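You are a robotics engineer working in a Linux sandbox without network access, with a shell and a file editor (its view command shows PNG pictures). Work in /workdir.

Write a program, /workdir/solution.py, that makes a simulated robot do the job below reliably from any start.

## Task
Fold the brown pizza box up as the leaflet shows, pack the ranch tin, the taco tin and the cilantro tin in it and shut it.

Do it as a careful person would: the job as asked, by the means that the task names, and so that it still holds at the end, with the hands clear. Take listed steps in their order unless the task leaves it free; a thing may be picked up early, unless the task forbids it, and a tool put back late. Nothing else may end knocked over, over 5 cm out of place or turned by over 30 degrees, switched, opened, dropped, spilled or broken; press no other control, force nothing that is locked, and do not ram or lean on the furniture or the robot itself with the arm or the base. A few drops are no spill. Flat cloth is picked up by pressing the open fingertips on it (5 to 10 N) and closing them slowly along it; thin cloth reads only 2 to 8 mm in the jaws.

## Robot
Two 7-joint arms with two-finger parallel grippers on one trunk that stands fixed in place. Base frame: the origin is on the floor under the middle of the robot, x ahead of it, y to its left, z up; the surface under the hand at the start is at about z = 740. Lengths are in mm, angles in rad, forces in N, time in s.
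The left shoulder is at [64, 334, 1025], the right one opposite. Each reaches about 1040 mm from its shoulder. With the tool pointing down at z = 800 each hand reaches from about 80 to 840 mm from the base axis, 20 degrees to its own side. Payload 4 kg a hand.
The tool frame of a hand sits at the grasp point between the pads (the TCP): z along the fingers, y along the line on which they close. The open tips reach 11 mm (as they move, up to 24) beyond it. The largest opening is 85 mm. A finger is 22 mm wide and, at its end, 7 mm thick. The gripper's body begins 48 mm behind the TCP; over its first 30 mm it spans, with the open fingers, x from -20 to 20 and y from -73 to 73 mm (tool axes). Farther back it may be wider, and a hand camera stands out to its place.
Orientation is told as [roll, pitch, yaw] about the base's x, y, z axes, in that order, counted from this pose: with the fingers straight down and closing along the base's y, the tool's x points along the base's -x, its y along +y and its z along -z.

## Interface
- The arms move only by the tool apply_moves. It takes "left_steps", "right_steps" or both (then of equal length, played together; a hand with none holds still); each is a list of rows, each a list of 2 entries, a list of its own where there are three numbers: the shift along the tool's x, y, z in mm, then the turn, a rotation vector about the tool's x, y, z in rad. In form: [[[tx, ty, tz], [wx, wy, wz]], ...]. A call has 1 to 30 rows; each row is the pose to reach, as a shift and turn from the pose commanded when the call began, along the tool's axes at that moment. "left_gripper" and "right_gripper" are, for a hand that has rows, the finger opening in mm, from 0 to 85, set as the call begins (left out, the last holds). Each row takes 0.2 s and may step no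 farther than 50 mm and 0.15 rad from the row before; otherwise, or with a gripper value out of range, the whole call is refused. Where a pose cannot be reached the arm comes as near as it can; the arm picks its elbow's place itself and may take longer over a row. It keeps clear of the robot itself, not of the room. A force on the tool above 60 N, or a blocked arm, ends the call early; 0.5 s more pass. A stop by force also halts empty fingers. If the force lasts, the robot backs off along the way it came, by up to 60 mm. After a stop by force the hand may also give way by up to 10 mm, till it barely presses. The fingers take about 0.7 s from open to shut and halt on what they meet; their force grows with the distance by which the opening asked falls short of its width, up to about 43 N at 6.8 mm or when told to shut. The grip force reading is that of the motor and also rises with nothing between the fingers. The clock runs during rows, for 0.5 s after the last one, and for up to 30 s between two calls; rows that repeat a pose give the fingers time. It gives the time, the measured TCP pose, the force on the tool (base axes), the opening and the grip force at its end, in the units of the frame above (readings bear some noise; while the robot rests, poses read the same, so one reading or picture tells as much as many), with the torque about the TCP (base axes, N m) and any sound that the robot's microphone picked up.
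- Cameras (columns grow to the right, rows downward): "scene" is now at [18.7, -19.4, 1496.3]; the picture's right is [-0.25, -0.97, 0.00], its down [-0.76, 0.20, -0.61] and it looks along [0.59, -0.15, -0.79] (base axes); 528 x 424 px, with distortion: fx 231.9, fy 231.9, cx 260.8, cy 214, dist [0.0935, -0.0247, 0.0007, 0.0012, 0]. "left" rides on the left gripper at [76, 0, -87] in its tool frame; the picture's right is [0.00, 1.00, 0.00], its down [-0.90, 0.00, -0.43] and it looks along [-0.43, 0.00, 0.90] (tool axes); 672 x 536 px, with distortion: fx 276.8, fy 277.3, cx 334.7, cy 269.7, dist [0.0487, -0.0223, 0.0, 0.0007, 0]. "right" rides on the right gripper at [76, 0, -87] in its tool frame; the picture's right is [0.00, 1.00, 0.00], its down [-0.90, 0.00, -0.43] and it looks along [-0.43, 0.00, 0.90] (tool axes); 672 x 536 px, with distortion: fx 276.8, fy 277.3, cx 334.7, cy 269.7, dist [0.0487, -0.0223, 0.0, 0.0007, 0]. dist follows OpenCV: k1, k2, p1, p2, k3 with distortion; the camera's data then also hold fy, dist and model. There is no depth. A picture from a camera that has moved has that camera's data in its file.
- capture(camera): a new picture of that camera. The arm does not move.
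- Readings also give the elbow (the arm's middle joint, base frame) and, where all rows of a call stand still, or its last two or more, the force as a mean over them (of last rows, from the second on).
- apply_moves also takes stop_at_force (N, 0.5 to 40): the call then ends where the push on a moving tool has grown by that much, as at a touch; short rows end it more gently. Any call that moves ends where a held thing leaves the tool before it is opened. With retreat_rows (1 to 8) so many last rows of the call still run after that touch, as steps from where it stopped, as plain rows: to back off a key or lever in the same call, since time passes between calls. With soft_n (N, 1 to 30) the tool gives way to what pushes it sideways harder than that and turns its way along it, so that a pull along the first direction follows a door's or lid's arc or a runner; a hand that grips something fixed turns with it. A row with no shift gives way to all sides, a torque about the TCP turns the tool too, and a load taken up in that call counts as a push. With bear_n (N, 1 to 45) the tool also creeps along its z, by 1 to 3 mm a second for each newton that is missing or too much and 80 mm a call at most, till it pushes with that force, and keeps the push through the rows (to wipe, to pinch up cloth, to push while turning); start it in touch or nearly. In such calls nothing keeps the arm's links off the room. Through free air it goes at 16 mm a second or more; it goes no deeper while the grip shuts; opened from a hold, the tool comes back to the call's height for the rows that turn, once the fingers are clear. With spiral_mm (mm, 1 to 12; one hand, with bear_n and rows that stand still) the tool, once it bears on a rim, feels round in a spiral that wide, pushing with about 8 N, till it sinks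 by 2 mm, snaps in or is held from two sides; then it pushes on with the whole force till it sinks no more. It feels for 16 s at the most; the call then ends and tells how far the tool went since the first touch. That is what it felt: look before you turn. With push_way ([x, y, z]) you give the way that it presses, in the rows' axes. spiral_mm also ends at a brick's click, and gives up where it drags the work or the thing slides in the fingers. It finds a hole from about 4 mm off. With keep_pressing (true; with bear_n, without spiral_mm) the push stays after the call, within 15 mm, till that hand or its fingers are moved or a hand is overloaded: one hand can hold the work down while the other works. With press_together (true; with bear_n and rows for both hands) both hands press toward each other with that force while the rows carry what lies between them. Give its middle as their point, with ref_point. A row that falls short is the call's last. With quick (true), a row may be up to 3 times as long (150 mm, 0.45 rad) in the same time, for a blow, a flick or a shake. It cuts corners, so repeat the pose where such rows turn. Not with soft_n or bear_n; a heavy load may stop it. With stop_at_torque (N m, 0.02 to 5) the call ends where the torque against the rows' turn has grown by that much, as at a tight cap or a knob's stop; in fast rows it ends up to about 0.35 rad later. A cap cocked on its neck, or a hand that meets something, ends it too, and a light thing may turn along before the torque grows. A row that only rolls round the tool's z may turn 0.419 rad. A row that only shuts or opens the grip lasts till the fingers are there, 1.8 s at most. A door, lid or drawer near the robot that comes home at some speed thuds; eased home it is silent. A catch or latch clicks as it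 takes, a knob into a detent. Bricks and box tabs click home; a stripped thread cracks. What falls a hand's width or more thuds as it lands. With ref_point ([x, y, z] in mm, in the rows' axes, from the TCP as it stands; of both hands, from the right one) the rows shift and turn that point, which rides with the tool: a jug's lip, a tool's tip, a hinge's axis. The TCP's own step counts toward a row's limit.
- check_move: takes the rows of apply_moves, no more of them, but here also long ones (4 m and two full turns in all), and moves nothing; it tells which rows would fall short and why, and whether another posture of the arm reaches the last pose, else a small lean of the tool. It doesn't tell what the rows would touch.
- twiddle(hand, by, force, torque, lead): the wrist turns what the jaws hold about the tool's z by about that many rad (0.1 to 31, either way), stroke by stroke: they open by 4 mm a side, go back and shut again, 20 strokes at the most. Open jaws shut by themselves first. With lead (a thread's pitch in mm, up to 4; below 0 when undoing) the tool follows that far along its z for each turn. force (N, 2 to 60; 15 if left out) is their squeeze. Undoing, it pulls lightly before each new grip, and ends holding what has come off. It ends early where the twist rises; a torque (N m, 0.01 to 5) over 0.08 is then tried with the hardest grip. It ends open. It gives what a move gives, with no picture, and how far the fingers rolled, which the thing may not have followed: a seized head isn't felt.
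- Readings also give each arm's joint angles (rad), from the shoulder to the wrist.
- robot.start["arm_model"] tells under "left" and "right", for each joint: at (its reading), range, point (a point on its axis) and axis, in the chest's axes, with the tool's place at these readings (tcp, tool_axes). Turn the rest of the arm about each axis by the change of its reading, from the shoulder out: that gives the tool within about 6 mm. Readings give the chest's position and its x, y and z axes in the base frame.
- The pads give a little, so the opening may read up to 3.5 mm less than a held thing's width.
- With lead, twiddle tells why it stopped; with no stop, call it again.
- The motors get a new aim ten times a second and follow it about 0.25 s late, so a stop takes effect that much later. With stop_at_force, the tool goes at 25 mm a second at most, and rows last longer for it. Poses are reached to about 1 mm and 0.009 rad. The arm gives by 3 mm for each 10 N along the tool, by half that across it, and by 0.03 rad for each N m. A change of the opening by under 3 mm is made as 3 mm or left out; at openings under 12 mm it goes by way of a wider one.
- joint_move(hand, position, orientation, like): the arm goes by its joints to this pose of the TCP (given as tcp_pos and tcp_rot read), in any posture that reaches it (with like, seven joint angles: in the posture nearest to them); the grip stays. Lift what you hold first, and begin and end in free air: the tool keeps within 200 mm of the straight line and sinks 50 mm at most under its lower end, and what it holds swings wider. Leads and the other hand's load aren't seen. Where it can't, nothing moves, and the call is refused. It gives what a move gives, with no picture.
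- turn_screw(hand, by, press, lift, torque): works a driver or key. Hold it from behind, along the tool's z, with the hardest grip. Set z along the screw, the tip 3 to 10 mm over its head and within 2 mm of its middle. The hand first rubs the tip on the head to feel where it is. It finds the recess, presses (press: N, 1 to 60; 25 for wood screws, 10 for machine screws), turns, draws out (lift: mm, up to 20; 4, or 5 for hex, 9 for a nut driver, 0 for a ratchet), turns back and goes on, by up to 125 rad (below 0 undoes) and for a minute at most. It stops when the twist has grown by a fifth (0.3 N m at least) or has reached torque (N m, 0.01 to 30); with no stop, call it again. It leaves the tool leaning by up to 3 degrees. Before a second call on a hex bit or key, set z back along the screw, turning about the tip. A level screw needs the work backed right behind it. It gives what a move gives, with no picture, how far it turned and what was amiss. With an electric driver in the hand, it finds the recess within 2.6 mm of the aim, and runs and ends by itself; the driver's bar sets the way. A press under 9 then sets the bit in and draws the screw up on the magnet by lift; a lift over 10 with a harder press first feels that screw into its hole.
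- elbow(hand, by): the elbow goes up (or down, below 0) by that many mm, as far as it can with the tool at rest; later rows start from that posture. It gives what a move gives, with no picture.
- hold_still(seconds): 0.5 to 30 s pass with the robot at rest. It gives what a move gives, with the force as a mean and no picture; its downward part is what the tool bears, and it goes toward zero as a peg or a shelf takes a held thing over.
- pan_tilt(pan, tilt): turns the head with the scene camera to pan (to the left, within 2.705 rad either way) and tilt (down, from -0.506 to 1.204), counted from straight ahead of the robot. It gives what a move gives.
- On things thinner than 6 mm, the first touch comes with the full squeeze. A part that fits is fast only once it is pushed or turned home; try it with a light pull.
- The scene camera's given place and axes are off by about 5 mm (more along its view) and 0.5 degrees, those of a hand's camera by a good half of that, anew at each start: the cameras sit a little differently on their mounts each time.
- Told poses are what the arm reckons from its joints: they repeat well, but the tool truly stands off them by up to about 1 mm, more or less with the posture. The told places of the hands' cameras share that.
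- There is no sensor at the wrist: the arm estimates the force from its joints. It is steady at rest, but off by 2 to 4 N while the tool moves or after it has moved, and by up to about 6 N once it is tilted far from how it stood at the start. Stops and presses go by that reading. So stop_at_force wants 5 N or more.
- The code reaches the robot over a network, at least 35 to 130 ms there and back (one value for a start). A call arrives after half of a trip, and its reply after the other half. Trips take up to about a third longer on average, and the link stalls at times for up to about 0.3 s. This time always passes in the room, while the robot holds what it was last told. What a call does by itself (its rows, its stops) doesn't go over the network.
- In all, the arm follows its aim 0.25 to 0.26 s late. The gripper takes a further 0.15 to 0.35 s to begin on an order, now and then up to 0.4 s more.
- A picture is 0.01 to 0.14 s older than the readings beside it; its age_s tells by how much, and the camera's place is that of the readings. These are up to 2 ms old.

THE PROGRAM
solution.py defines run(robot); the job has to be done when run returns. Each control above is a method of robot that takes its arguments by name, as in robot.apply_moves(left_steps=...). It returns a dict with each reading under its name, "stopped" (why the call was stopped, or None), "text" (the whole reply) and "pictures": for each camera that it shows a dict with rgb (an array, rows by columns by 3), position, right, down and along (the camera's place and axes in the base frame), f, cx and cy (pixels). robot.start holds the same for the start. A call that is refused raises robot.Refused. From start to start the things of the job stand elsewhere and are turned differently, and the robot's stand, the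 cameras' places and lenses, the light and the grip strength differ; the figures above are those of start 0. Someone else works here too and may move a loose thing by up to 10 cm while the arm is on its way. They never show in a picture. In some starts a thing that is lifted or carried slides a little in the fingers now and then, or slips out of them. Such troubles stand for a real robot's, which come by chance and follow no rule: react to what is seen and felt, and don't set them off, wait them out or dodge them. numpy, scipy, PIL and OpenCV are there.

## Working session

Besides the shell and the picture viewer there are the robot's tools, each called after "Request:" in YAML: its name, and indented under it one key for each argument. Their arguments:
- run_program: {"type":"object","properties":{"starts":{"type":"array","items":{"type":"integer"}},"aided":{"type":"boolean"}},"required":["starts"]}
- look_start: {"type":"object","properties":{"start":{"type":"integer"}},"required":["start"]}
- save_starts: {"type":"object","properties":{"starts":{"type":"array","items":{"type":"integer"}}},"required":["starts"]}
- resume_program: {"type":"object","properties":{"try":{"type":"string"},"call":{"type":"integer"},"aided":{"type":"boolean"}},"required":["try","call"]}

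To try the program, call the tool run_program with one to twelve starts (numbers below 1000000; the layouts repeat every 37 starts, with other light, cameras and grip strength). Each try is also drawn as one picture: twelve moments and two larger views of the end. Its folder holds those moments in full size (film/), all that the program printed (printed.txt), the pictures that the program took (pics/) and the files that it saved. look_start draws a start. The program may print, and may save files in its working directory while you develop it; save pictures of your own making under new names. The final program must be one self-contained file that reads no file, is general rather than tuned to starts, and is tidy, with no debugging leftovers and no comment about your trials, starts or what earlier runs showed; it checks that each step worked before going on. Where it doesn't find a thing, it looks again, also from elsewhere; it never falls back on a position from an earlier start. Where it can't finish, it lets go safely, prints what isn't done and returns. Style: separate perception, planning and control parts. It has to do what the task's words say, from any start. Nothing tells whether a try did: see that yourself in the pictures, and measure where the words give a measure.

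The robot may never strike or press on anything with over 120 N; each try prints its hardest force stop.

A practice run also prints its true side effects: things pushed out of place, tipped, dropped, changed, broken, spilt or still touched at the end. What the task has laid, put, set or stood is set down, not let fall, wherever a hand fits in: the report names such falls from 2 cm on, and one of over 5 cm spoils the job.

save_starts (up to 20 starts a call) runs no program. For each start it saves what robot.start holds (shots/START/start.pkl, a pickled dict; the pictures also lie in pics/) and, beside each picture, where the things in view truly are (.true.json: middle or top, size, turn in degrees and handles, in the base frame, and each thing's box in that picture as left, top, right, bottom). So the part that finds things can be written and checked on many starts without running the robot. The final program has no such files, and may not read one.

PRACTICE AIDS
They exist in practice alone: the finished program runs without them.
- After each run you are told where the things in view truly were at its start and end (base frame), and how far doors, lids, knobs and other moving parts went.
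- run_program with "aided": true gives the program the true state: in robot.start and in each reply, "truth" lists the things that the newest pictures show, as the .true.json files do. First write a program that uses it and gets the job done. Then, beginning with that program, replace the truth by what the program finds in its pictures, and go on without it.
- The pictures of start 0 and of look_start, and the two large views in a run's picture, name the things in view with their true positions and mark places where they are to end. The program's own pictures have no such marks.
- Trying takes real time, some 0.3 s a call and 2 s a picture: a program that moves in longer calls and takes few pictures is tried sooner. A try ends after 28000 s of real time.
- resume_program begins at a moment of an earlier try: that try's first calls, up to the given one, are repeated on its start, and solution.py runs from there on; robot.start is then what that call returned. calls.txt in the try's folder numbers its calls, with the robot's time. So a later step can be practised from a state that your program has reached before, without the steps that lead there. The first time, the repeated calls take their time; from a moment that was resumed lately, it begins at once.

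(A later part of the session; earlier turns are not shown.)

```bash
cd /workdir; cat src/00* src/10_geometry* src/20_model* src/30_perception*
```

```text
"""Fold a pizza box from its flat blank, pack three seasoning tins in it and shut it.

Parts: geometry, the model of the box, perception, planning, control, and the job.
Lengths are in mm and forces in N; angles are in degrees unless said otherwise.
"""
import re
from collections import namedtuple
from functools import partial

import cv2
import numpy as np
from scipy.ndimage import gaussian_filter1d
from scipy.spatial.transform import Rotation

# ======================================================================================
# Geometry
# ======================================================================================

DEG = np.pi / 180
EX, EY, UP = np.eye(3)
TABLE_Z = 740.0
POINTING_DOWN = np.diag([-1.0, 1.0, -1.0])

Pose = namedtuple("Pose", "p R")


class Trouble(Exception):
    """A step could not be done."""


def vec(*values):
    return np.array(values, float)


def unit(v):
    return v / (np.linalg.norm(v, axis=-1, keepdims=True) + 1e-12)


def turn(axis, angle):
    return Rotation.from_rotvec(np.asarray(axis) * angle * DEG).as_matrix()


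def tool_axes(spin, lean=0.0):
    """A tool pointing down, spun about the vertical, with its top then leant toward -y."""
    return turn(EX, lean) @ turn(UP, spin) @ POINTING_DOWN


class Frame:
    """A frame that stands on the table top."""

    def __init__(self, x, y, yaw):
        self.x, self.y, self.yaw = float(x), float(y), float(yaw)
        self.origin = vec(x, y, TABLE_Z)
        self.R = turn(UP, yaw)

    def world(self, points):
        return np.asarray(points, float) @ self.R.T + self.origin

    def local(self, points):
        return (np.asarray(points, float) - self.origin) @ self.R

    def changed(self, dx, dy, dyaw=0.0):
        return Frame(self.x + dx, self.y + dy, self.yaw + dyaw)

    def apart(self, other):
        """About how far the box's panels lie apart in the two frames."""
        return np.hypot(self.x - other.x, self.y - other.y) + 200 * DEG * abs(self.yaw - other.yaw)

    def toward(self, other, share):
        return self.changed(*(share * vec(other.x - self.x, other.y - self.y, other.yaw - self.yaw)))

    def path_to(self, other, step):
        count = int(self.apart(other) / step) + 1
        return [self.toward(other, k / count) for k in range(1, count + 1)]


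TABLE = Frame(0, 0, 0)


# ======================================================================================
# The box
#
# Box frame: the origin is under the middle of the bottom, y runs toward the lid and x away
# from the robot. The sign sx picks the far (+1) or the near (-1) one of two like panels.
# ======================================================================================

CARD = 3.0
SIDE_X, SIDE_LENGTH = 91.4, 49.6
WALL_Y, WALL_HEIGHT = 86.6, 49.0
FRONT_LENGTH = 104.1
LID_X, LID_LENGTH = 87.0, 162.8
WING_LENGTH, FLAP_LENGTH = 41.0, 40.2
FLAP_Y = WALL_Y + WALL_HEIGHT + LID_LENGTH
RIM_Y, RIM_Z = -83.2, 52.0
TIN_RADIUS, TIN_HEIGHT, BOARD_HEIGHT = 26.0, 20.0, 8.0

# The outline is given as the blank lies flat, from one end of the hinge round to the other;
# "out" points from the hinge across the panel and "cuts" numbers the outline's free edges.
Panel = namedtuple("Panel", "parent out outline cuts")


def paired(name, sx):
    return ("far " if sx > 0 else "near ") + name


def make_panels():
    def across(half):
        return half + [(-x, y) for x, y in half[::-1]]

    panels = {
        "bottom": Panel(None, EY, across([(91.4, -86.6), (91.4, 86.6)]), ()),
        "front wall": Panel("bottom", -EY, across([(91.4, -86.6), (91.4, -135.6)]), (0, 2)),
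        "wall top": Panel("front wall", -EY, across([(88.5, -135.6), (88.5, -142.3)]), ()),
        "inner wall": Panel("wall top", -EY, across([(88.5, -142.3), (85.5, -190.7)]), (0, 1, 2)),
        "back wall": Panel("bottom", EY, across([(91.4, 86.6), (91.4, 135.7)]), (0, 2)),
        "lid": Panel("back wall", EY, across([(87, 135.7), (87, 298.5)]), ()),
        "flap": Panel("lid", EY, across([(81, 298.5), (70, 338.7)]), (0, 1, 2)),
    }
    for sx in (1, -1):
        side = paired("side", sx)
        for name, parent, out, outline, cuts in (
            ("side", "bottom", sx * EX, [(91.4, -83.2), (141, -83.2), (141, 83.2), (91.4, 83.2)], (1,)),
            ("front ear", side, -EY,
             [(94.5, -83.2), (94.5, -143.5), (129.5, -143.5), (139.5, -122), (139.5, -83.2)], (1, 2, 3)),
            ("back ear", side, EY,
             [(94.5, 83.2), (94.5, 139), (129.5, 139), (139.5, 119), (139.5, 83.2)], (1, 2, 3)),
            ("wing", "lid", sx * EX,
             [(87, 140), (104, 153), (128, 186), (128, 275), (87, 291)], (1, 2, 3)),
        ):
            panels[paired(name, sx)] = Panel(parent, out, [(sx * x, y) for x, y in outline], cuts)
    return panels


PANELS = make_panels()


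def panel_placements(angles):
    """For each panel the (R, t) that takes its flat points to the box frame at these fold angles."""
    placed = {"bottom": (np.eye(3), np.zeros(3))}
    for name, panel in PANELS.items():
        if panel.parent:
            R, t = placed[panel.parent]
            hinge = vec(*panel.outline[0], CARD / 2)
            fold = turn(np.cross(panel.out, UP), angles.get(name, 0.0))
            placed[name] = (R @ fold, t + R @ (hinge - fold @ hinge))
    return placed


def lies_flat(name, angles):
    return name is None or (abs(angles.get(name, 0.0)) < 8 and lies_flat(PANELS[name].parent, angles))


def hangs_from(name, root):
    return name is not None and (name == root or hangs_from(PANELS[name].parent, root))


# ======================================================================================
# Perception
# ======================================================================================

CREASE, OUTLINE, EDGE = range(3)
BRIGHT, TINT, CLEAR = range(3)
GREY_TINT = 0.17
MOUNT_SPREAD = vec(3, 3, 3, 0.006, 0.006, 0.006)


class Picture:
    """A picture as log brightness and brown tint, with the camera that took it.

    A mount is a correction of the told camera: a shift, and a turn in rad, in its own axes.
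    """

    def __init__(self, data, mount=None, on_hand=True):
        self.data = data
        self.mount = np.zeros(6) if mount is None else mount
        rgb = np.asarray(data["rgb"], np.float32) + 4
        grey = rgb[490:530, 290:380].mean((0, 1)) if on_hand else np.ones(3, np.float32)
        self.colour = np.log(rgb * (grey.mean() / grey))
        tint = self.colour[..., 0] - self.colour[..., 2]
        foreign = (cv2.GaussianBlur(tint, (0, 0), 2) < GREY_TINT).astype(np.uint8)
        foreign = cv2.dilate(cv2.erode(foreign, np.ones((5, 5))), np.ones((9, 9)))
        self.layers = np.dstack([self.colour.mean(2), tint, 1 - foreign]).astype(np.float32)

    def camera(self, mount=None):
        """The camera's place, and its axes as rows."""
        mount = self.mount if mount is None else mount
        told = np.array([self.data[k] for k in ("right", "down", "along")], float)
        axes = Rotation.from_rotvec(mount[3:]).as_matrix().T @ told
        return np.array(self.data["position"], float) + mount[:3] @ told, axes

    def project(self, points):
        place, axes = self.camera()
        x, y, z = np.moveaxis((points - place) @ axes.T, -1, 0)
        x, y = x / np.maximum(z, 1), y / np.maximum(z, 1)
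        k1, k2, p1, p2, k3 = self.data.get("dist", np.zeros(5))
        r2 = np.minimum(x * x + y * y, 3.0)
        gain = 1 + r2 * (k1 + r2 * (k2 + r2 * k3))
        u = x * gain + 2 * p1 * x * y + p2 * (r2 + 2 * x * x)
        v = y * gain + 2 * p2 * x * y + p1 * (r2 + 2 * y * y)
        u = np.where((z > 1) & (r2 < 3), u * self.data["f"] + self.data["cx"], -100)
        v = np.where((z > 1) & (r2 < 3), v * self.data.get("fy", self.data["f"]) + self.data["cy"], -100)
        return u.astype(np.float32), v.astype(np.float32)

    def sample(self, points, image=None):
        """The image's values where these points show; outside the picture they are zero."""
        u, v = self.project(points.reshape(len(points), -1, 3))
        values = cv2.remap(self.layers if image is None else image, u, v, cv2.INTER_LINEAR)
        return values.reshape(*points.shape[:-1], -1)

    def top_view(self, xs, ys, height, image=None):
        """The picture laid on a level plane above the table; rows go with xs, columns with ys."""
        x, y = np.meshgrid(xs, ys, indexing="ij")
        return self.sample(np.dstack([x, y, np.full(x.shape, TABLE_Z + height)]), image)


class Marks:
    """The lines that show on the box at given fold angles, cut into short pieces."""

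    PIECE = 22.0

    def __init__(self, angles, wanted=lambda name: True):
        self.placed = panel_placements(angles)
        rows = []
        for name, kind, a, b, outward in self.lines(angles):
            if wanted(name):
                R, t = self.placed[name]
                count = max(1, round(np.linalg.norm(b - a) / self.PIECE))
                for i in range(count):
                    rows.append((R @ (a + (b - a) * (i + 0.5) / count) + t, R @ (b - a) / count,
                                 R @ outward, kind, name))
        self.centre, self.span, self.outward, self.kind, self.panel = map(np.array, zip(*rows))

    @staticmethod
    def lines(angles):
        for name, panel in PANELS.items():
            flat = lies_flat(name, angles)
            corners = np.array([(x, y, CARD if flat else CARD / 2) for x, y in panel.outline])
            for i in panel.cuts:
                a, b = corners[i], corners[i + 1]
                outward = unit(np.cross(b - a, UP))
                outward *= np.sign(outward @ (a - corners.mean(0)))
                if flat and name in ("front wall", "back wall"):
                    if lies_flat(paired("side", a[0]), angles):
                        yield name, CREASE, a + 1.7 * outward, b + 1.7 * outward, outward
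                        continue
                yield name, OUTLINE if flat else EDGE, a, b, outward
            if panel.parent:
                a, b = corners[0], corners[-1]
                if flat:
                    yield name, CREASE, a, b, panel.out
                elif name == "wall top":
                    yield name, EDGE, a + vec(0, 1.5, -1.5), b + vec(0, 1.5, -1.5), panel.out
                    yield name, EDGE, a + vec(0, -8.2, -1.5), b + vec(0, -8.2, -1.5), panel.out
                elif abs(angles.get(name, 0.0)) > 30 and name != "inner wall":
                    yield name, EDGE, a, b, panel.out
        if lies_flat("front wall", angles):
            for sx in (1, -1):
                yield "bottom", CREASE, vec(sx * 33, -81.7, CARD), vec(sx * 69, -81.7, CARD), EY

    def hidden(self, eye):
        """Which pieces lie behind another panel, seen from this point of the box frame."""
        hidden = np.zeros(len(self.centre), bool)
        for name, (R, t) in self.placed.items():
            start, ends = R.T @ (eye - t), (self.centre - t) @ R
            share = (CARD / 2 - start[2]) / (ends[:, 2] - start[2] + 1e-9)
            hit = start + share[:, None] * (ends - start)
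            corners = np.array(PANELS[name].outline, float)
            edges, to_hit = np.roll(corners, -1, 0) - corners, hit[:, None, :2] - corners
            sides = edges[:, 0] * to_hit[..., 1] - edges[:, 1] * to_hit[..., 0]
            inside = (sides > 0).all(1) | (sides < 0).all(1)
            hidden |= inside & (share > 0) & (share < 1) & (np.abs(ends[:, 2] - CARD / 2) > 5)
        return hidden


class Match:
    """How strongly a picture shows each mark, at each offset across it."""

    STEP = 0.5

    def __init__(self, picture, marks, frame, reach=9.0):
        self.picture, self.marks = picture, marks
        self.offsets = np.arange(-reach, reach + 0.1, self.STEP)
        eye = picture.camera()[0]
        self.centre, span = frame.world(marks.centre), marks.span @ frame.R.T
        sideways = np.cross(unit(span), unit(self.centre - eye))
        self.across = unit(sideways)
        self.across *= np.where((self.across * (marks.outward @ frame.R.T)).sum(1) < 0, -1, 1)[:, None]
        margin = 10
        wide = np.arange(-reach - margin * self.STEP, reach + margin * self.STEP + 0.1, self.STEP)
        values = picture.sample(self.centre[:, None, None]
                                + span[:, None, None] * np.linspace(-0.45, 0.45, 14)[:, None, None]
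                                + self.across[:, None, None] * wide[:, None])
        profile = values.mean(1)

        def slope(layer, width, order):
            steps = width / self.STEP
            smooth = gaussian_filter1d(profile[..., layer], steps, axis=1, mode="nearest")
            for _ in range(order):
                smooth = np.gradient(smooth, axis=1) * steps
            return smooth[:, margin:-margin]

        responses = {
            CREASE: slope(BRIGHT, 1.7, 2) / 0.022,
            OUTLINE: slope(TINT, 1.7, 1) / 0.04,
            EDGE: np.maximum(slope(BRIGHT, 1.5, 2) / 0.08,
                             np.hypot(slope(BRIGHT, 1.2, 1) / 0.09, slope(TINT, 1.7, 1) / 0.08)),
        }
        self.response = np.tanh(np.choose(marks.kind[:, None], [responses[k] for k in range(3)]))
        self.seen = ((values[..., CLEAR].min(1)[:, np.abs(wide) < 7] > 0.5).all(1)
                     & (np.linalg.norm(sideways, axis=1) > 0.3) & ~marks.hidden(frame.local(eye)))
        self.response[~self.seen] = 0

    def strength(self, shifts=0.0, slack=1.5):
        """Each mark's best response near the given offset, and where that is."""
        near = np.exp(-0.5 * ((self.offsets - np.reshape(shifts, (-1, 1))) / slack) ** 2)
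        weighted = self.response * near
        best = weighted.argmax(1)
        around = np.clip(best[:, None] + np.arange(-2, 3), 0, len(self.offsets) - 1)
        mass = np.maximum(np.take_along_axis(self.response, around, 1), 0) ** 4 + 1e-9
        return np.maximum(weighted.max(1), 0), (self.offsets[around] * mass).sum(1) / mass.sum(1)

    def shifts(self, frame, mount):
        """How far across each mark would show in this frame and with this camera mount."""
        place, axes = self.picture.camera(mount)
        place0, axes0 = self.picture.camera()
        shown = (frame.world(self.marks.centre) - place) @ axes.T @ axes0 + place0
        return ((shown - self.centre) * self.across).sum(1)


Fit = namedtuple("Fit", "frame mount quality support")


def fit_box(pictures, angles, frame, wanted=lambda name: True, calibrate=False):
    """Refine the box's frame on the pictures and, if asked, the mount of their common camera."""
    marks = Marks(angles, wanted)
    spread = np.r_[6, 6, 2, MOUNT_SPREAD if calibrate else []]
    trust = np.tile(np.choose(marks.kind, [1.0, 0.4, 0.5]), len(pictures))
    for first in (True, False):
        matches = [Match(picture, marks, frame, 12 if first else 7) for picture in pictures]

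        def shifts(change):
            moved = frame.changed(*change[:3])
            return [m.shifts(moved, m.picture.mount + (change[3:] if calibrate else 0)) for m in matches]

        slopes = np.array([np.concatenate(shifts(c)) for c in np.diag(spread)]).T
        prior = np.r_[0, 0, 0, pictures[0].mount / MOUNT_SPREAD if calibrate else []]
        change = np.zeros(len(spread))
        if first and not calibrate:
            change = best_on_grid(matches, slopes)
        for slack in (5, 4, 3, 3) if first and calibrate else (2.5, 2, 1.5):
            expected = (slopes @ change).reshape(len(matches), -1)
            strength, found = np.hstack([m.strength(e, slack) for m, e in zip(matches, expected)])
            weighted = slopes.T * (strength ** 2 * trust)
            change = np.linalg.solve(weighted @ slopes + np.eye(len(spread)), weighted @ found - prior)
        change *= spread
        frame = frame.changed(*change[:3])
        if calibrate:
            for picture in pictures:
                picture.mount = picture.mount + change[3:]
    seen = sum(m.seen.sum() for m in matches)
    return Fit(frame, pictures[0].mount, strength.sum() / max(seen, 8), strength.sum())


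def best_on_grid(matches, slopes):
    """The change of the frame, in units of its spread, at which the marks respond most."""
    response = gaussian_filter1d(np.vstack([m.response for m in matches]), 2, axis=1)
    grid = np.stack(np.meshgrid(*[np.linspace(-1.4, 1.4, 17)] * 3), -1).reshape(-1, 3)
    index = np.round(grid @ slopes.T / Match.STEP).astype(int) + response.shape[1] // 2
    total = response[np.arange(len(response)), np.clip(index, 0, response.shape[1] - 1)].sum(1)
    return grid[(total - 0.5 * (grid ** 2).sum(1)).argmax()]


def search_box(picture, angles, around, reach, swing, wanted=lambda name: True):
    """The frames within reach and swing of a guess in which the box's level lines show best."""
    cell, extent = 2.5, 350.0
    marks = Marks(angles, wanted)
    level = np.abs(unit(marks.span)).max(1) > 0.995
    level &= (np.abs(marks.span[:, 2]) < 2) & ((marks.centre[:, 2] < 6) | (np.abs(marks.centre[:, 2] - 51) < 4))
    level &= ~marks.hidden(around.local(picture.camera()[0])) | all(abs(a) < 8 for a in angles.values())
    half, span = round((reach + extent) / cell), round(reach / cell)
    fine = np.arange(-2 * half, 2 * half + 1) * cell / 2
    tops = {}
    for high in set(marks.centre[level, 2] > 25):
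        tops[high] = cv2.pyrDown(picture.top_view(around.x + fine, around.y + fine, 51 if high else CARD))
    found = []
    for yaw in around.yaw + np.arange(-swing, swing + 0.1, 1.5):
        spin = cv2.getRotationMatrix2D((half, half), -yaw, 1)
        turned = {high: cv2.warpAffine(top, spin, top.shape[:2]) for high, top in tops.items()}
        maps, score = {}, np.zeros((2 * span + 1, 2 * span + 1), np.float32)
        for i in np.flatnonzero(level):
            axis = int(abs(marks.span[i, 0]) > abs(marks.span[i, 1]))
            key = (marks.centre[i, 2] > 25, axis, marks.kind[i])
            if key not in maps:
                maps[key] = line_map(turned[key[0]], axis, key[2])
            row, col = half - span + np.round(marks.centre[i, :2] / cell).astype(int)
            sign = np.sign(marks.outward[i, axis]) if marks.kind[i] == OUTLINE else 1
            score += sign * maps[key][row:row + 2 * span + 1, col:col + 2 * span + 1]
        row, col = np.unravel_index(score.argmax(), score.shape)
        shift = turn(UP, yaw) @ vec(row - span, col - span, 0) * cell
        found.append((score.max(), Frame(around.x + shift[0], around.y + shift[1], yaw)))
    return [frame for _, frame in sorted(found, key=lambda pair: -pair[0])[:3]]


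def line_map(top, axis, kind):
    """The response of a top view to lines of one kind that run square to the given axis."""
    def shifted(image, by):
        return np.roll(image, -by, axis)

    smooth = cv2.blur(top, (9, 1) if axis == 0 else (1, 9))
    bright, tint = smooth[..., BRIGHT], smooth[..., TINT]
    ridge = (shifted(bright, 2) + shifted(bright, -2)) / 2 - bright
    ridge -= np.abs(shifted(bright, 2) - shifted(bright, -2)) / 4
    step = (shifted(tint, 1) + shifted(tint, 2) - shifted(tint, -1) - shifted(tint, -2)) / 2
    if kind == CREASE:
        response = ridge / 0.04
    elif kind == OUTLINE:
        response = 0.7 * step / 0.1
    else:
        response = np.maximum(ridge, np.abs(shifted(bright, 1) - shifted(bright, -1))) / 0.2
    clear = cv2.erode(smooth[..., CLEAR], np.ones((5, 5))) > 0.95
    return np.where(clear, np.tanh(response), 0).astype(np.float32)

cat: 'src/00*': No such file or directory
```

```bash
cd /workdir; cat src/32_folds.py src/34_table.py src/40_planning.py
```

```text
def measure_fold(picture, frame, angles, name, candidates, shown=None):
    """The candidate angle of a fold that fits the picture best, and how well it does."""
    shown = shown or (name,)
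    scores = []
    for angle in candidates:
        match = Match(picture, Marks({**angles, name: angle}, shown.__contains__), frame, reach=4)
        scores.append(match.strength(slack=2.5)[0].sum() - 0.35 * match.seen.sum())
    best = int(np.argmax(scores))
    return float(candidates[best]), scores[best]


def find_table_edge(pictures, blank):
    """The x of the table's front edge, or None: a long step in colour that two views agree on."""
    xs, ys = np.arange(blank.x - 420, blank.x - 50, 2.0), np.arange(blank.y - 350, blank.y + 420, 4.0)
    x, y = np.meshgrid(xs, ys, indexing="ij")
    on = blank.local(np.dstack([x, y, 0 * x]))
    bare = (np.abs(on[..., 0]) > 150) | (on[..., 1] < -205) | (on[..., 1] > 350)
    votes = []
    for picture in pictures:
        layers = picture.layers.copy()
        layers[..., CLEAR] = 1
        top = cv2.blur(picture.top_view(xs, ys, 0, layers), (5, 3))
        beyond, before = np.roll(top, -3, 0), np.roll(top, 3, 0)
        usable = bare & (np.minimum(beyond, before)[..., CLEAR] > 0.99) & (beyond[..., TINT] > 0.3)
        usable[:4] = usable[-4:] = False
        change = beyond - before
        step = np.minimum(np.hypot(change[..., BRIGHT], 2 * change[..., TINT]) / 0.3, 1)
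        votes.append((step * usable).sum(1) / np.maximum(usable.sum(1), 40))
    agreed = np.sort(votes, 0)[-2]
    if agreed.max() < 0.55:
        return None
    return xs[agreed > 0.9 * agreed.max()].max() - 4


def find_clear_depth(pictures, blank):
    """The x up to which the table behind the blank is seen to be bare."""
    xs, ys = np.arange(blank.x + 100, blank.x + 330, 4.0), np.arange(-130, 260, 5.0)
    bare = np.any([picture.top_view(xs, ys, 0)[..., CLEAR] > 0.9 for picture in pictures], 0)
    return xs[np.argmin(np.r_[bare[:-1].mean(1) > 0.85, False])]


# How pure a tin's colour is, from log red, green and blue: near 1 on the tin, 0 on all else.
TIN_COLOURS = {
    "ranch": lambda r, g, b: np.minimum((b - r) / 0.8, (b - g) / 0.25),
    "taco": lambda r, g, b: np.minimum((r - g - 0.22) / 0.7, (r - b) / 0.9),
    "cilantro": lambda r, g, b: np.minimum((g - r) / 0.5, (g - b) / 0.45),
}
Tin = namedtuple("Tin", "foot likeness")


def centroid(polygon):
    moments = cv2.moments(polygon)
    return vec(moments["m10"], moments["m01"]) / max(moments["m00"], 1e-9)


def tin_outline(picture, foot):
    """The outline in the picture of a tin that stands on this point."""
    around = np.linspace(0, 2 * np.pi, 36, endpoint=False)
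    ring = foot + TIN_RADIUS * np.c_[np.cos(around), np.sin(around), 0 * around]
    return cv2.convexHull(np.stack(picture.project(np.vstack([ring, ring + TIN_HEIGHT * UP])), -1))


def find_tin(picture, name, height=BOARD_HEIGHT):
    """The tin of this name, taken to stand at this height above the table, or None."""
    smooth = cv2.GaussianBlur(picture.colour, (0, 0), 1)
    purity = TIN_COLOURS[name](*np.moveaxis(smooth, -1, 0)) * (smooth.max(2) > 3.2)
    tins = []
    for level in (0.5, 0.35, 0.2):
        patch = cv2.morphologyEx((purity > level).astype(np.uint8), cv2.MORPH_OPEN, np.ones((3, 3)))
        patch = cv2.morphologyEx(patch, cv2.MORPH_CLOSE, np.ones((7, 7)))
        for contour in cv2.findContours(patch, cv2.RETR_EXTERNAL, cv2.CHAIN_APPROX_SIMPLE)[0]:
            x, y, width, rows = cv2.boundingRect(contour)
            if cv2.contourArea(contour) > 60 and purity[y:y + rows, x:x + width].max() > 0.5:
                tins.append(tin_under(picture, cv2.convexHull(contour).astype(np.float32), height))
    return max((tin for tin in tins if tin and tin.likeness > 0.3), key=lambda tin: tin.likeness, default=None)


def tin_under(picture, patch, height):
    """The tin that would show where this patch does, and how well their outlines agree."""
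    place, axes = picture.camera()
    middle = centroid(patch)
    ray = np.r_[(middle - (picture.data["cx"], picture.data["cy"])) / picture.data["f"], 1] @ axes
    if unit(ray)[2] > -0.3:
        return None
    foot = place + ray * (TABLE_Z + height + TIN_HEIGHT / 2 - place[2]) / ray[2] - TIN_HEIGHT / 2 * UP
    for _ in range(3):
        shown = [centroid(tin_outline(picture, foot + d)) for d in (0 * EX, EX, EY)]
        slopes = np.c_[shown[1] - shown[0], shown[2] - shown[0]]
        foot[:2] += np.linalg.lstsq(slopes, middle - shown[0], rcond=None)[0]
    outline = tin_outline(picture, foot)
    common = cv2.intersectConvexConvex(outline, patch)[0]
    return Tin(foot, common / (cv2.contourArea(outline) + cv2.contourArea(patch) - common))


def find_tin_nearby(picture, name):
    """The tin of this name in a close view, where its size tells whether it is on the board."""
    tins = [find_tin(picture, name, height) for height in (BOARD_HEIGHT, CARD / 2)]
    return max(filter(None, tins), key=lambda tin: tin.likeness, default=None)
# ======================================================================================
# Planning
#
# A path is a list of ways. A way tells, in some frame, where the fingertips are to be, the
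# tool's axes, and the force that the work puts on them there, which the arm must allow for.
# The point meant lies "corner" mm along the tool's x from the middle of the fingertips.
# ======================================================================================

Way = namedtuple("Way", "tip R force corner gap", defaults=((0, 0, 0), 0.0, 0.0))

HALF_WIDTH, HALF_THICKNESS = 11.0, 5.0
# Each hand leans away from the other, with its camera on the outer side.
LEANING = {"left": tool_axes(270, -15), "right": tool_axes(90, 15)}
ACROSS_FRONT = tool_axes(180)
ROLL_GAP = 44
TIN_PLACES = [(-44, -18), (0, 34), (44, -18)]
TIN_WIDTH, TIN_OPENING = 2 * TIN_RADIUS, 68


def tip_reach(gap):
    """How far beyond the TCP the fingertips stand at this opening."""
    return np.sqrt(57.5 ** 2 - (gap / 2 - 5.6) ** 2) - 33.1


def leaning(hand, x, y, z, force=(0, 0, 0)):
    return Way((x, y, z), LEANING[hand], force, HALF_WIDTH)


def plan_work_frames(blank, edge, clear_to, tins):
    """Where to fold the tray and where to fold the lid.

    The arms work best about 500 mm from the robot, but the bottom must stay on the table, the far
    side must keep off what stands behind the blank, and the front wall off the board.
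    """
    nearest = (blank.x - 130 if edge is None else edge) + 80
    x = min(max(500, nearest), max(blank.x - 20, clear_to - 180))
    y = max(-30, max((foot[1] + 315 for foot in tins), default=blank.y + 30))
    return Frame(x, y, 0), Frame(x, max(-75, y - 100), 0)


def plan_drag(blank, goal):
    """The frames for the fingertips to follow, and where the blank should end: it lags behind them."""
    apart = blank.apart(goal)
    stroke = apart + min(0.5 * apart + 10, 40)
    return (blank.path_to(blank.toward(goal, stroke / apart), 25),
            blank.toward(goal, (0.66 * stroke - 8) / apart))


class Crease(namedtuple("Crease", "hinge inward length R half corner rise radius pushes")):
    """A panel that lies flat, with the way the closed fingers stand at its free edge.

    They push on that edge and go up by "rise" on an arc, so that friction takes it along;
    the panel then stays up far enough for them to get under it and sweep it over.
    """

    def way(self, tip, force=(0, 0, 0)):
        return Way(tip, self.R, force, self.corner)

    def edge(self, outside=0.0, height=0.0):
        return self.hinge - self.inward * (self.length + self.half + outside) + height * UP

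    def moved(self, shift):
        return self._replace(hinge=self.hinge + shift)

    def approach(self):
        return [self.way(self.edge(7, 75)), self.way(self.edge(7, 15)), self.way(self.edge(7, 3)),
                self.way(self.edge(7), 3 * UP), self.way(self.edge(1), 3 * UP - 2 * self.inward),
                self.way(self.edge(), 3 * UP - 6 * self.inward)]

    def arc(self, height):
        return height * UP + self.inward * (self.radius - np.sqrt(self.radius ** 2 - max(0, height - 3) ** 2))

    def let_go(self):
        return [self.way(self.edge(10, 0.6 * self.rise)), self.way(self.edge(11, 10))]

    def sweep(self, angle, push):
        """The fingers behind the panel at this angle, pushing it on."""
        sin, cos = np.sin(angle * DEG), np.cos(angle * DEG)
        along, normal = UP * sin - self.inward * cos, self.inward * sin + UP * cos
        on_hinge = self.hinge + (UP - normal) * CARD / 2 - self.inward * self.half
        if angle > 90:
            return self.way(on_hinge + along * (self.length - np.interp(angle, [90, 135, 175], [14, 11, 8])),
                            -push * normal)
        tip = on_hinge + along * self.length - 14 * UP
        tip[2] = max(tip[2], CARD / 2)
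        return self.way(tip, -push * (self.inward * (1 + cos) + 0.3 * cos * UP))

    def sweep_over(self, end):
        angles = [a for a in (23, 29, 36, 44, 53, 64, 77, 90, 102, 114, 126, 138, 150, 162) if a < end - 4]
        entry = [self.sweep(14, -2), self.sweep(16, 0), self.sweep(17, 2.5), self.sweep(18, 5)]
        return entry + [self.sweep(a, 5) for a in angles + [end]]

    def sweep_back(self, end):
        ways = [self.sweep(a, 0) for a in (155, 135, 115, 98, 80, 64) if a < end - 5]
        return ways + [self.way(ways[-1].tip + 65 * UP)]

    def angle_at(self, tip):
        """The panel's angle, from where the fingers stand on it past the upright."""
        return 177.5 - np.arctan2(tip[2] - CARD / 2, (tip - self.hinge) @ self.inward + self.half) / DEG


def side_crease(sx):
    return Crease(vec(sx * SIDE_X, -20, 0), -sx * EX, SIDE_LENGTH, LEANING["right"],
                  HALF_THICKNESS, HALF_WIDTH, 31, SIDE_LENGTH, (17, 19.5, 22))


def wing_crease(sx):
    return Crease(vec(sx * LID_X, 240, 0), -sx * EX, WING_LENGTH, LEANING["left"],
                  HALF_THICKNESS, HALF_WIDTH, 26, WING_LENGTH, (16, 18.5, 21))


FRONT_CREASE = Crease(vec(0, -WALL_Y, 0), EY, FRONT_LENGTH, ACROSS_FRONT, HALF_THICKNESS, 0, 47, 66, (13,))
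FLAP_CREASE = Crease(vec(0, FLAP_Y, 0), -EY, FLAP_LENGTH, tool_axes(270, 2), HALF_WIDTH, 0, 26, FLAP_LENGTH, (16, 18.5, 21))


def ear_paths(hand, sx, sy):
    """Round an ear from the outside until it lies along its side, and the way back."""
    def path(*points):
        return [Way((sx * x, sy * y, z), LEANING[hand]) for x, y, z in points]

    out = 122 if sy < 0 else 117
    there = path((145, 92, 85), (145, 92, 22), (135, 108, 22), (118, out, 22), (95, out, 22), (70, 108, 22),
                 (57, 86, 22), (60, 62, 22), (72, 48, 22), *[(80, 45, 22)] * 10)
    back = path((70, 50, 22), (58, 66, 22), (56, 88, 22), (62, 108, 22), (66, 118, 22), (66, 118, 85))
    return there, back


def straighten_path(sx):
    """Push a side upright from the outside."""
    return [leaning("right", sx * x, -30, z) for x, z in
            ((135, 95), (135, 32), (110, 32), (97, 32), (97, 32), (115, 32), (125, 40), (125, 95))]


def front_sweep_path():
    """Raise the front wall and the inner wall as one, by the edge."""
    lean = 12
    R, normal, down = tool_axes(180, lean), turn(EX, lean) @ EY, turn(EX, lean) @ -UP

    def way(angle, push):
        edge = vec(0, -WALL_Y, 0) + turn(EX, -angle) @ vec(0, 1 - FRONT_LENGTH, 0)
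        under = min(16, (edge[2] - HALF_THICKNESS * normal[2] - 3.5) / -down[2])
        return Way(edge - normal * (HALF_THICKNESS - push) + down * under, R)

    there = ((7, -12), (7, -3), (9, 1), (12, 3), (16, 4), (20, 5), (25, 6), (31, 7), (37, 7), (44, 6), (53, 5),
             (64, 4), (77, 3), (88, 3), (88, 3), (88, 3))
    return [way(*step) for step in there] + [astride_front(y, z, 0) for y, z in ((-103, 88), (-112, 88))]


def astride_front(inner_y, z, gap, force=(0, 0, 0), lean=0.0):
    """The open fingers at the front wall, told by the one that is, or will be, inside the box."""
    R = tool_axes(180, lean)
    return Way(vec(0, inner_y, z) - turn(EX, lean) @ EY * gap / 2, R, force, 0, gap)


def roll_stages():
    """Openings and paths that roll the inner wall over the ears and down into the tray."""
    over = ((-86, 90), (-72, 85), (-60, 76), (-51, 66), (-46, 55), (-45, 45), (-46, 36), (-48, 29))
    return [(ROLL_GAP, [astride_front(y, z, ROLL_GAP) for y, z in (*[(-112, 88)] * 5, *over)]),
            (34, [astride_front(-56, 20, 34)] * 4),
            (27, [astride_front(-62, z, 27) for z in (14, 8, 5, 5)])]


def on_rim(lean, press=20.0, height=0.0):
    """The right fingertips on the top of the front wall."""
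    return Way((0, -87.5, RIM_Z + height), tool_axes(90, lean), (0, -min(5, press / 4), press))


def pinching_front(tilt=0.0, press=0.0):
    """The right fingers shut on the front wall, with the box tipped up on its front edge."""
    way, pivot, R = astride_front(-78.2, 9, 10, (0, 0, press)), vec(0, -WALL_Y - CARD / 2, 0), turn(EX, tilt)
    return way._replace(tip=pivot + R @ (way.tip - pivot), R=R @ way.R)


def lid_plane(angle, slack):
    """The lid's hinge, length axis and inner normal when it has swung up by this angle in all."""
    wall = min(angle - min(angle, slack), 90)
    hinge = vec(0, WALL_Y, CARD / 2) + turn(EX, wall) @ EY * WALL_HEIGHT
    return hinge, turn(EX, angle) @ EY, turn(EX, angle) @ UP


def under_lid(angle, length, push=2.0):
    """The left fingers behind a lid of this length, lifting it: first by its edge, then by its face.

    They slide up along the edge as they go, which spares the lid's own crease.
    """
    R = tool_axes(270, -30)
    hinge, along, normal = lid_plane(angle, min(18, angle / 2))
    down, face = R[:, 2], -R[:, 0]
    if normal @ down >= 0:
        on_face = hinge + (length - np.interp(angle, [60, 90], [25, 38])) * along
        return Way(on_face - normal * (CARD / 2 - push) - HALF_WIDTH * face, R)
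    edge = hinge + length * along - normal * CARD / 2
    under = min(np.interp(angle, [18, 55], [50, 25]), (edge[2] - HALF_WIDTH * face[2] - 8) / -down[2])
    return Way(edge - face * (HALF_WIDTH - push) + down * under, R)


def behind_lid(height):
    """The left fingers clear of the lid's end, and upright enough to spare what stands beside the table."""
    return Way((0, FLAP_Y + FLAP_LENGTH + 22, height), tool_axes(270, -5))


def lay_back_path():
    """From behind the raised lid over its edge, and down with it onto the table."""
    R, hinge = tool_axes(270, -5), vec(0, WALL_Y, CARD)
    arc = [Way(hinge + turn(EX, angle) @ EY * 195, R, corner=HALF_WIDTH) for angle in (56, 46, 36, 26, 17, 9, 3)]
    return [Way((0, 320, 215), R), Way((0, 200, 215), R), *arc, arc[-1]._replace(tip=hinge + 195 * EY, force=5 * UP)]


def on_lid(angle, push=2.0):
    """The left fingertips on the middle of the lid's outside, shutting it."""
    R = tool_axes(270, -30)
    hinge, along, normal = lid_plane(angle, 10)
    face = -R[:, 0]
    tip = hinge + 85 * along - normal * (CARD / 2 - push) - HALF_WIDTH * face
    if angle > 150:
        tip -= normal * 2 * HALF_WIDTH * abs(normal @ face)
    return Way(tip, R)


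def tin_tool(heading, tilt):
    """A tool that points along this heading and down, with the line of the fingers level."""
    return turn(UP, heading) @ turn(EY, -tilt) @ POINTING_DOWN


def about_tin(foot, R, tilt, back=0.0):
    """The fingers about a tin that they grip at this tilt, their lower corner just off its base."""
    height = 2.5 + HALF_WIDTH * np.sin(tilt * DEG)
    beyond = (TIN_HEIGHT / 2 - height) / np.cos(tilt * DEG)
    return Way(foot + TIN_HEIGHT / 2 * UP + (beyond - back) * R[:, 2], R, gap=TIN_WIDTH)


def hand_blocks(gap):
    """Blocks that enclose a hand, by their lower and upper corners in tool axes from the fingertips."""
    blocks = ((-11, 11, gap / 2 + 7, 0, 20), (-12, 12, gap / 2 + 16, 20, 45), (-20, 20, 73, 45, 100),
              (-48, 48, 48, 100, 335), (20, 100, 35, 80, 125))
    return (np.array([(x, -y, -back) for x, _, y, _, back in blocks]),
            np.array([(x, y, -front) for _, x, y, front, _ in blocks]))


def crowding(way, obstacles, margin=5.0):
    """How far the worst of these points reaches into the room that the hand needs."""
    lower, upper = hand_blocks(TIN_OPENING)
    points = ((obstacles - way.tip) @ way.R)[:, None]
    return max(0.0, margin + np.minimum(points - lower, upper - points).min(2).max())


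def tin_obstacles(foot, others, wall_y, box):
    """Points on the other tins, on the tray's rim, and on the wall that may stand beyond the tins."""
    around, along = np.linspace(0, 2 * np.pi, 24), np.linspace(-1, 1, 25)
    ring = np.c_[TIN_RADIUS * np.cos(around), TIN_RADIUS * np.sin(around), np.full(24, TIN_HEIGHT)]
    rim = [point for t in along for side in (1, -1) for point in ((side * 90, t * 85, RIM_Z), (t * 90, side * 79, RIM_Z))]
    wall = [(foot[0] + 200 * t, wall_y, z) for t in along for z in range(20, 340, 20)]
    return np.vstack([*[other + ring for other in others], TABLE.local(box.world(rim)), wall])


def plan_tin_grip(foot, obstacles, shoulder):
    """The heading and tilt to take a tin with: within reach, clear of all else, and leaning off the wall."""
    def cost(grip):
        way = about_tin(foot, tin_tool(*grip), grip[1])
        reach = np.linalg.norm(TABLE.world(way.tip) + 60 * UP - 335 * way.R[:, 2] - shoulder)
        return grip[1] + abs(grip[0] + 60) / 10 + 2 * max(0, reach - 700) + 4 * crowding(way, obstacles)

    return min(((heading, tilt) for heading in range(-150, 21, 10) for tilt in range(10, 39, 4)), key=cost)


def lies_packed(place):
    """Whether a tin at this place of the box frame leaves room for the wings, the flap and the back wall."""
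    return abs(place[0]) < 53 and -40 < place[1] < 47


def plan_tin_place(wanted, taken):
    """The place nearest to the wanted one that leaves room for the fingers beside the tins that are in."""
    def cost(place):
        near = [max(0, 2 * TIN_RADIUS + 12 - np.hypot(place[0] - x, max(0, abs(place[1] - y) - 6))) for x, y in taken]
        return np.hypot(*(place - vec(*wanted))) + 20 * sum(near)

    return min((vec(x, y) for x in range(-44, 45, 4) for y in range(-22, 39, 4)), key=cost)
```

```bash
cd /workdir; cat src/50_control.py
```

```text
# ======================================================================================
# Control
# ======================================================================================

JOINT_STIFFNESS = 1e3 * vec(880, 500, 750, 1500, 290, 290, 290)
SPIN_FROM = {"left": -35.0, "right": 30.0}
MOST_ROWS, ROW_TURN = 30, 0.12


class Chain:
    """An arm's kinematics."""

    def __init__(self, start, hand):
        model = start["arm_model"][hand]
        chest, axes = np.array(start["chest position"]), np.array(start["chest axes"])
        self.at, self.axes = np.array(model["at"]), unit(np.array(model["axis"]) @ axes)
        self.points, self.tcp = chest + np.array(model["point"]) @ axes, chest + np.array(model["tcp"]) @ axes
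        self.R = Rotation.from_matrix((np.array(model["tool_axes"]) @ axes).T).as_matrix()
        self.shoulder = self.points[1]

    def forward(self, q):
        """The tool's pose, and its Jacobian as shifts and turns for each joint."""
        R, t, points, axes = np.eye(3), np.zeros(3), [], []
        turns = Rotation.from_rotvec(self.axes * (q - self.at)[:, None]).as_matrix()
        for axis, point, joint in zip(self.axes, self.points, turns):
            points.append(R @ point + t)
            axes.append(R @ axis)
            R, t = R @ joint, t + R @ (point - joint @ point)
        tcp = R @ self.tcp + t
        return Pose(tcp, R @ self.R), np.cross(axes, tcp - np.array(points)).T, np.array(axes).T

    def posture(self, pose):
        """Joint angles for a pose, with the elbow up."""
        q, free = vec(0.4, 0.7, 0, 1.3, 0, 1.1, 0), [0, 1, 3, 4, 5, 6]
        now, _, turns = self.forward(q)
        q[6] = Rotation.from_matrix(pose.R @ now.R.T).as_rotvec() @ turns[:, 6]
        for _ in range(40):
            now, shifts, turns = self.forward(q)
            error = np.r_[(pose.p - now.p) / 300, Rotation.from_matrix(pose.R @ now.R.T).as_rotvec()]
            if np.linalg.norm(error) < 1e-3:
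                break
            J = np.vstack([shifts / 300, turns])[:, free]
            step = J.T @ np.linalg.solve(J @ J.T + 1e-3 * np.eye(6), error)
            q[free] += step * min(1, 0.4 / np.abs(step).max())
        q[6] = (q[6] + np.pi) % (2 * np.pi) - np.pi
        return q

    def compliance(self, pose):
        """The matrix that takes a force on the tool to how far it gives."""
        shifts = self.forward(self.posture(pose))[1]
        return shifts / JOINT_STIFFNESS @ shifts.T


class Rig:
    """The robot, with its latest readings."""

    def __init__(self, robot):
        self.robot, self.reading, self.clicks = robot, robot.start, 0
        self.left, self.right = self.arms = Arm(self, "left"), Arm(self, "right")

    def call(self, control, **arguments):
        try:
            reply = getattr(self.robot, control)(**arguments)
        except self.robot.Refused as refusal:
            raise Trouble(f"{control} was refused ({refusal})")
        if control != "capture":
            self.reading = reply
            self.clicks += sum(line.count("click") for line in reply["text"].splitlines() if "heard" in line)
        return reply

    def wait(self, seconds):
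        self.call("hold_still", seconds=seconds)

    def play(self, paths, grips=None, may_stop=False, **options):
        """Take the arms through lists of poses together; tell whether they got to the end."""
        while any(paths.values()):
            count = max(map(len, paths.values()))
            paths = {arm: poses + poses[-1:] * (count - len(poses)) for arm, poses in paths.items()}
            count = min(count, MOST_ROWS)
            arguments = {f"{arm.name}_gripper": gap for arm, gap in (grips or {}).items() if gap is not None}
            arguments.update({f"{arm.name}_steps": arm.rows(poses[:count]) for arm, poses in paths.items()})
            stopped, grips = self.call("apply_moves", **arguments, **options)["stopped"], None
            if not stopped:
                for arm, poses in paths.items():
                    arm.aim, paths[arm] = poses[count - 1], poses[count:]
                continue
            row = re.search(r"row (\d+)", stopped)
            done = int(row[1]) - 1 if row else count - 1
            paths = {arm: paths[arm][done:] if arm in paths else [arm.aim] for arm in self.arms}
            for arm in self.arms:
                arm.aim = arm.unloaded()
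            if may_stop:
                return False
            # Card that snaps away between the fingers counts as a lost load; that does no harm.
            if "left the tool" not in stopped:
                raise Trouble(f"the arm was stopped ({stopped})")
            paths = {arm: arm.through(poses, 30) for arm, poses in paths.items()}
        return True


class Arm:
    """One arm. Its aim is the pose last commanded, from which the next rows are counted."""

    def __init__(self, rig, name):
        self.rig, self.name = rig, name
        self.chain = Chain(rig.reading, name)
        self.aim, self.mount = self.pose, np.zeros(6)

    def read(self, what):
        return np.array(self.rig.reading[f"{self.name}_{what}"], float)

    @property
    def pose(self):
        return Pose(self.read("tcp_pos"), Rotation.from_euler("xyz", self.read("tcp_rot")).as_matrix() @ POINTING_DOWN)

    @property
    def gap(self):
        return float(self.read("finger_gap"))

    def force(self, frame):
        return self.read("ft_force") @ frame.R

    def tip(self, frame, corner=0.0):
        p, R = self.pose
        return frame.local(p + R @ vec(corner, 0, tip_reach(self.gap)))

    def unloaded(self):
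        """Where the tool would stand without the force that is on it."""
        pose = self.pose
        return Pose(pose.p - self.chain.compliance(pose) @ self.read("ft_force"), pose.R)

    def look(self):
        return Picture(self.rig.call("capture", camera=self.name)["pictures"][self.name], self.mount)

    def pose_for(self, frame, way):
        R = frame.R @ way.R
        pose = Pose(frame.world(way.tip) - R @ vec(way.corner, 0, tip_reach(way.gap)), R)
        if np.any(way.force):
            pose = Pose(pose.p - self.chain.compliance(pose) @ frame.R @ way.force, R)
        return pose

    def rows(self, poses):
        p, R = self.aim
        return [[(R.T @ (pose.p - p)).tolist(), Rotation.from_matrix(R.T @ pose.R).as_rotvec().tolist()]
                for pose in poses]

    def tilt_and_spin(self, R):
        """A tool's turn as a tilt, and a spin within the range that the wrist can roll."""
        axis = np.cross(-UP, R[:, 2])
        tilt = unit(axis) * np.arctan2(np.linalg.norm(axis), -R[2, 2])
        level = Rotation.from_rotvec(-tilt).as_matrix() @ R @ POINTING_DOWN
        lowest = SPIN_FROM[self.name]
        return np.r_[tilt, ((np.arctan2(level[1, 0], level[0, 0]) / DEG - lowest) % 360 + lowest) * DEG]

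    def through(self, poses, step):
        """The poses with others put between them, so that no row is too long."""
        rows, last = [], self.aim
        for pose in poses:
            a, b = self.tilt_and_spin(last.R), self.tilt_and_spin(pose.R)
            angle = np.linalg.norm(b[:3] - a[:3]) + abs(b[3] - a[3])
            count = max(1, int(np.ceil(max(np.linalg.norm(pose.p - last.p) / step, angle / ROW_TURN) - 1e-6)))
            for share in np.arange(1, count + 1) / count:
                c = a + (b - a) * share
                rows.append(Pose(last.p + (pose.p - last.p) * share,
                                 Rotation.from_rotvec(c[:3]).as_matrix() @ tool_axes(c[3] / DEG)))
            last = pose
        return rows

    def move(self, *poses, grip=None, step=40, **options):
        return self.rig.play({self: self.through(poses, step)}, {self: grip}, **options)

    def follow(self, frame, *ways, **options):
        return self.move(*[self.pose_for(frame, way) for way in ways], **options)

    def travel(self, frame, *ways, grip=None):
        """Follow ways through free air, and keep the elbow up, away from the wall."""
        self.follow(frame, *ways, grip=grip, step=45)
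        goal = self.aim
        if np.linalg.norm(self.pose.p - goal.p) > 2.5:
            self.aim = self.pose
            self.move(goal)
        if np.linalg.norm(self.pose.p - goal.p) > 12:
            self.aim = self.pose
            raise Trouble(f"the {self.name} arm fell short of its pose")
        if abs(self.read("joint angles")[2]) > 0.3:
            self.rig.call("elbow", hand=self.name, by=80)

    def swing(self, frame, way):
        """Go to a way by the joints, into the elbow-up posture."""
        pose = self.pose_for(frame, way)
        stopped = self.rig.call("joint_move", hand=self.name, position=pose.p.tolist(),
                                orientation=Rotation.from_matrix(pose.R @ POINTING_DOWN).as_euler("xyz").tolist(),
                                like=self.chain.posture(pose).tolist())["stopped"]
        self.aim = self.pose if stopped else pose
        if stopped:
            raise Trouble(f"the arm was stopped ({stopped})")

    def grip(self, gap, rows=4):
        self.move(*[self.aim] * rows, grip=gap)

    def rise(self, height):
        """Go straight up till the fingertips are this high above the table."""
        by = height - self.tip(TABLE)[2]
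        if by > 0:
            self.move(Pose(self.pose.p + min(by, 10) * UP, self.aim.R), Pose(self.pose.p + by * UP, self.aim.R))

    def touch_down(self, frame, way, force=7):
        """Go slowly to a way, or till the hand or its load meets something."""
        self.follow(frame, way, step=4, stop_at_force=force, may_stop=True)
        if np.linalg.norm(self.pose.p - self.pose_for(frame, way).p) > 2:
            self.aim = Pose(self.pose.p, self.aim.R)

    def push_along(self, frame, shifts, direction, force):
        """Shift the tool while it keeps pushing along a direction; the aim is not known afterwards."""
        to_tool = self.aim.R.T @ frame.R
        steps = [[(to_tool @ shift).tolist(), [0, 0, 0]] for shift in shifts]
        self.rig.call("apply_moves", **{f"{self.name}_steps": steps}, bear_n=force,
                      push_way=(to_tool @ direction).tolist())
        self.aim = Pose(self.unloaded().p, self.aim.R)


class Holder:
    """A hand that pins the card to the table with its closed fingertips."""

    MOST_GIVE = 31.0

    def __init__(self, arm, frame, y, press, above=75):
        self.arm, self.frame, self.spot = arm, frame, vec(0, y, CARD - 0.5)
        give = arm.chain.compliance(arm.pose_for(frame, self.way()))
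        self.force = UP * min(press, self.MOST_GIVE / np.linalg.norm(give[:, 2]))
        arm.follow(frame, *[self.way(height) for height in (above, 15, 4, 0)],
                   *[self.way(0, share * self.force) for share in (0.33, 0.66, 1)], grip=0)
        if arm.force(frame)[2] < 0.4 * self.force[2] or abs(arm.tip(frame, HALF_WIDTH)[2] - CARD) > 6:
            raise Trouble("the holding hand did not come down on the card")
        self.force[:2] = np.clip(-1.1 * arm.force(frame)[:2], -7, 7)
        self.brace((0, 0, 0))

    def way(self, height=0.0, force=(0, 0, 0)):
        return leaning(self.arm.name, *(self.spot + height * UP), force)

    def brace(self, force):
        """Lean against a push that the other hand is about to give."""
        self.arm.follow(self.frame, self.way(0, self.force + force))
        self.braced_at = self.arm.tip(self.frame)

    def drift(self):
        return (self.arm.tip(self.frame) - self.braced_at) * (1, 1, 0)

    def release(self, height=85):
        self.spot = self.spot + self.drift()
        self.arm.follow(self.frame, self.way(0, self.force / 2), self.way(), self.way(10), self.way(height))


def raise_edge(arm, frame, crease, holder):
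    """Bend a flat panel up by friction on its edge; give the crease as the fingers found it."""
    for push in crease.pushes:
        found = crease.moved(holder.drift())
        arm.follow(frame, *found.approach(), grip=0)
        give = frame.R.T @ arm.chain.compliance(arm.aim) @ frame.R @ crease.inward * (push - 6)
        give -= crease.inward * (give @ crease.inward)
        arm.push_along(frame, [give * k for k in (0.3, 0.6, 0.8, 0.9, 1, 1, 1)], crease.inward, push)
        foot = arm.tip(frame, crease.corner)
        inside = (foot - found.edge()) @ crease.inward
        height, held = 0.0, abs(inside) < 12
        for _ in range(3):
            if not held or height > crease.rise - 2.5:
                break
            heights = [h for h in (2, 4, 6, 8, *range(11, 50, 3)) if height + 1 < h < crease.rise - 1]
            arm.push_along(frame, [crease.arc(h) - crease.arc(height) for h in heights + [crease.rise] * 2],
                           crease.inward, push)
            height = arm.tip(frame, crease.corner)[2] - foot[2]
            held = -arm.force(frame) @ crease.inward > 3.5
        p, R = arm.pose.p, arm.aim.R
        if held:
            found = found.moved(crease.inward * np.clip(inside - 1, -5, 5))
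            arm.move(Pose(p - frame.R @ (5 * crease.inward + 4 * UP), R),
                     *[arm.pose_for(frame, way) for way in found.let_go()], step=12)
            arm.aim = Pose(arm.pose.p, R)
            return found
        arm.move(Pose(p + 15 * UP, R), Pose(p + 45 * UP, R))
        arm.aim = Pose(arm.pose.p, R)
    arm.follow(frame, *found.approach()[:2])
    return found
```

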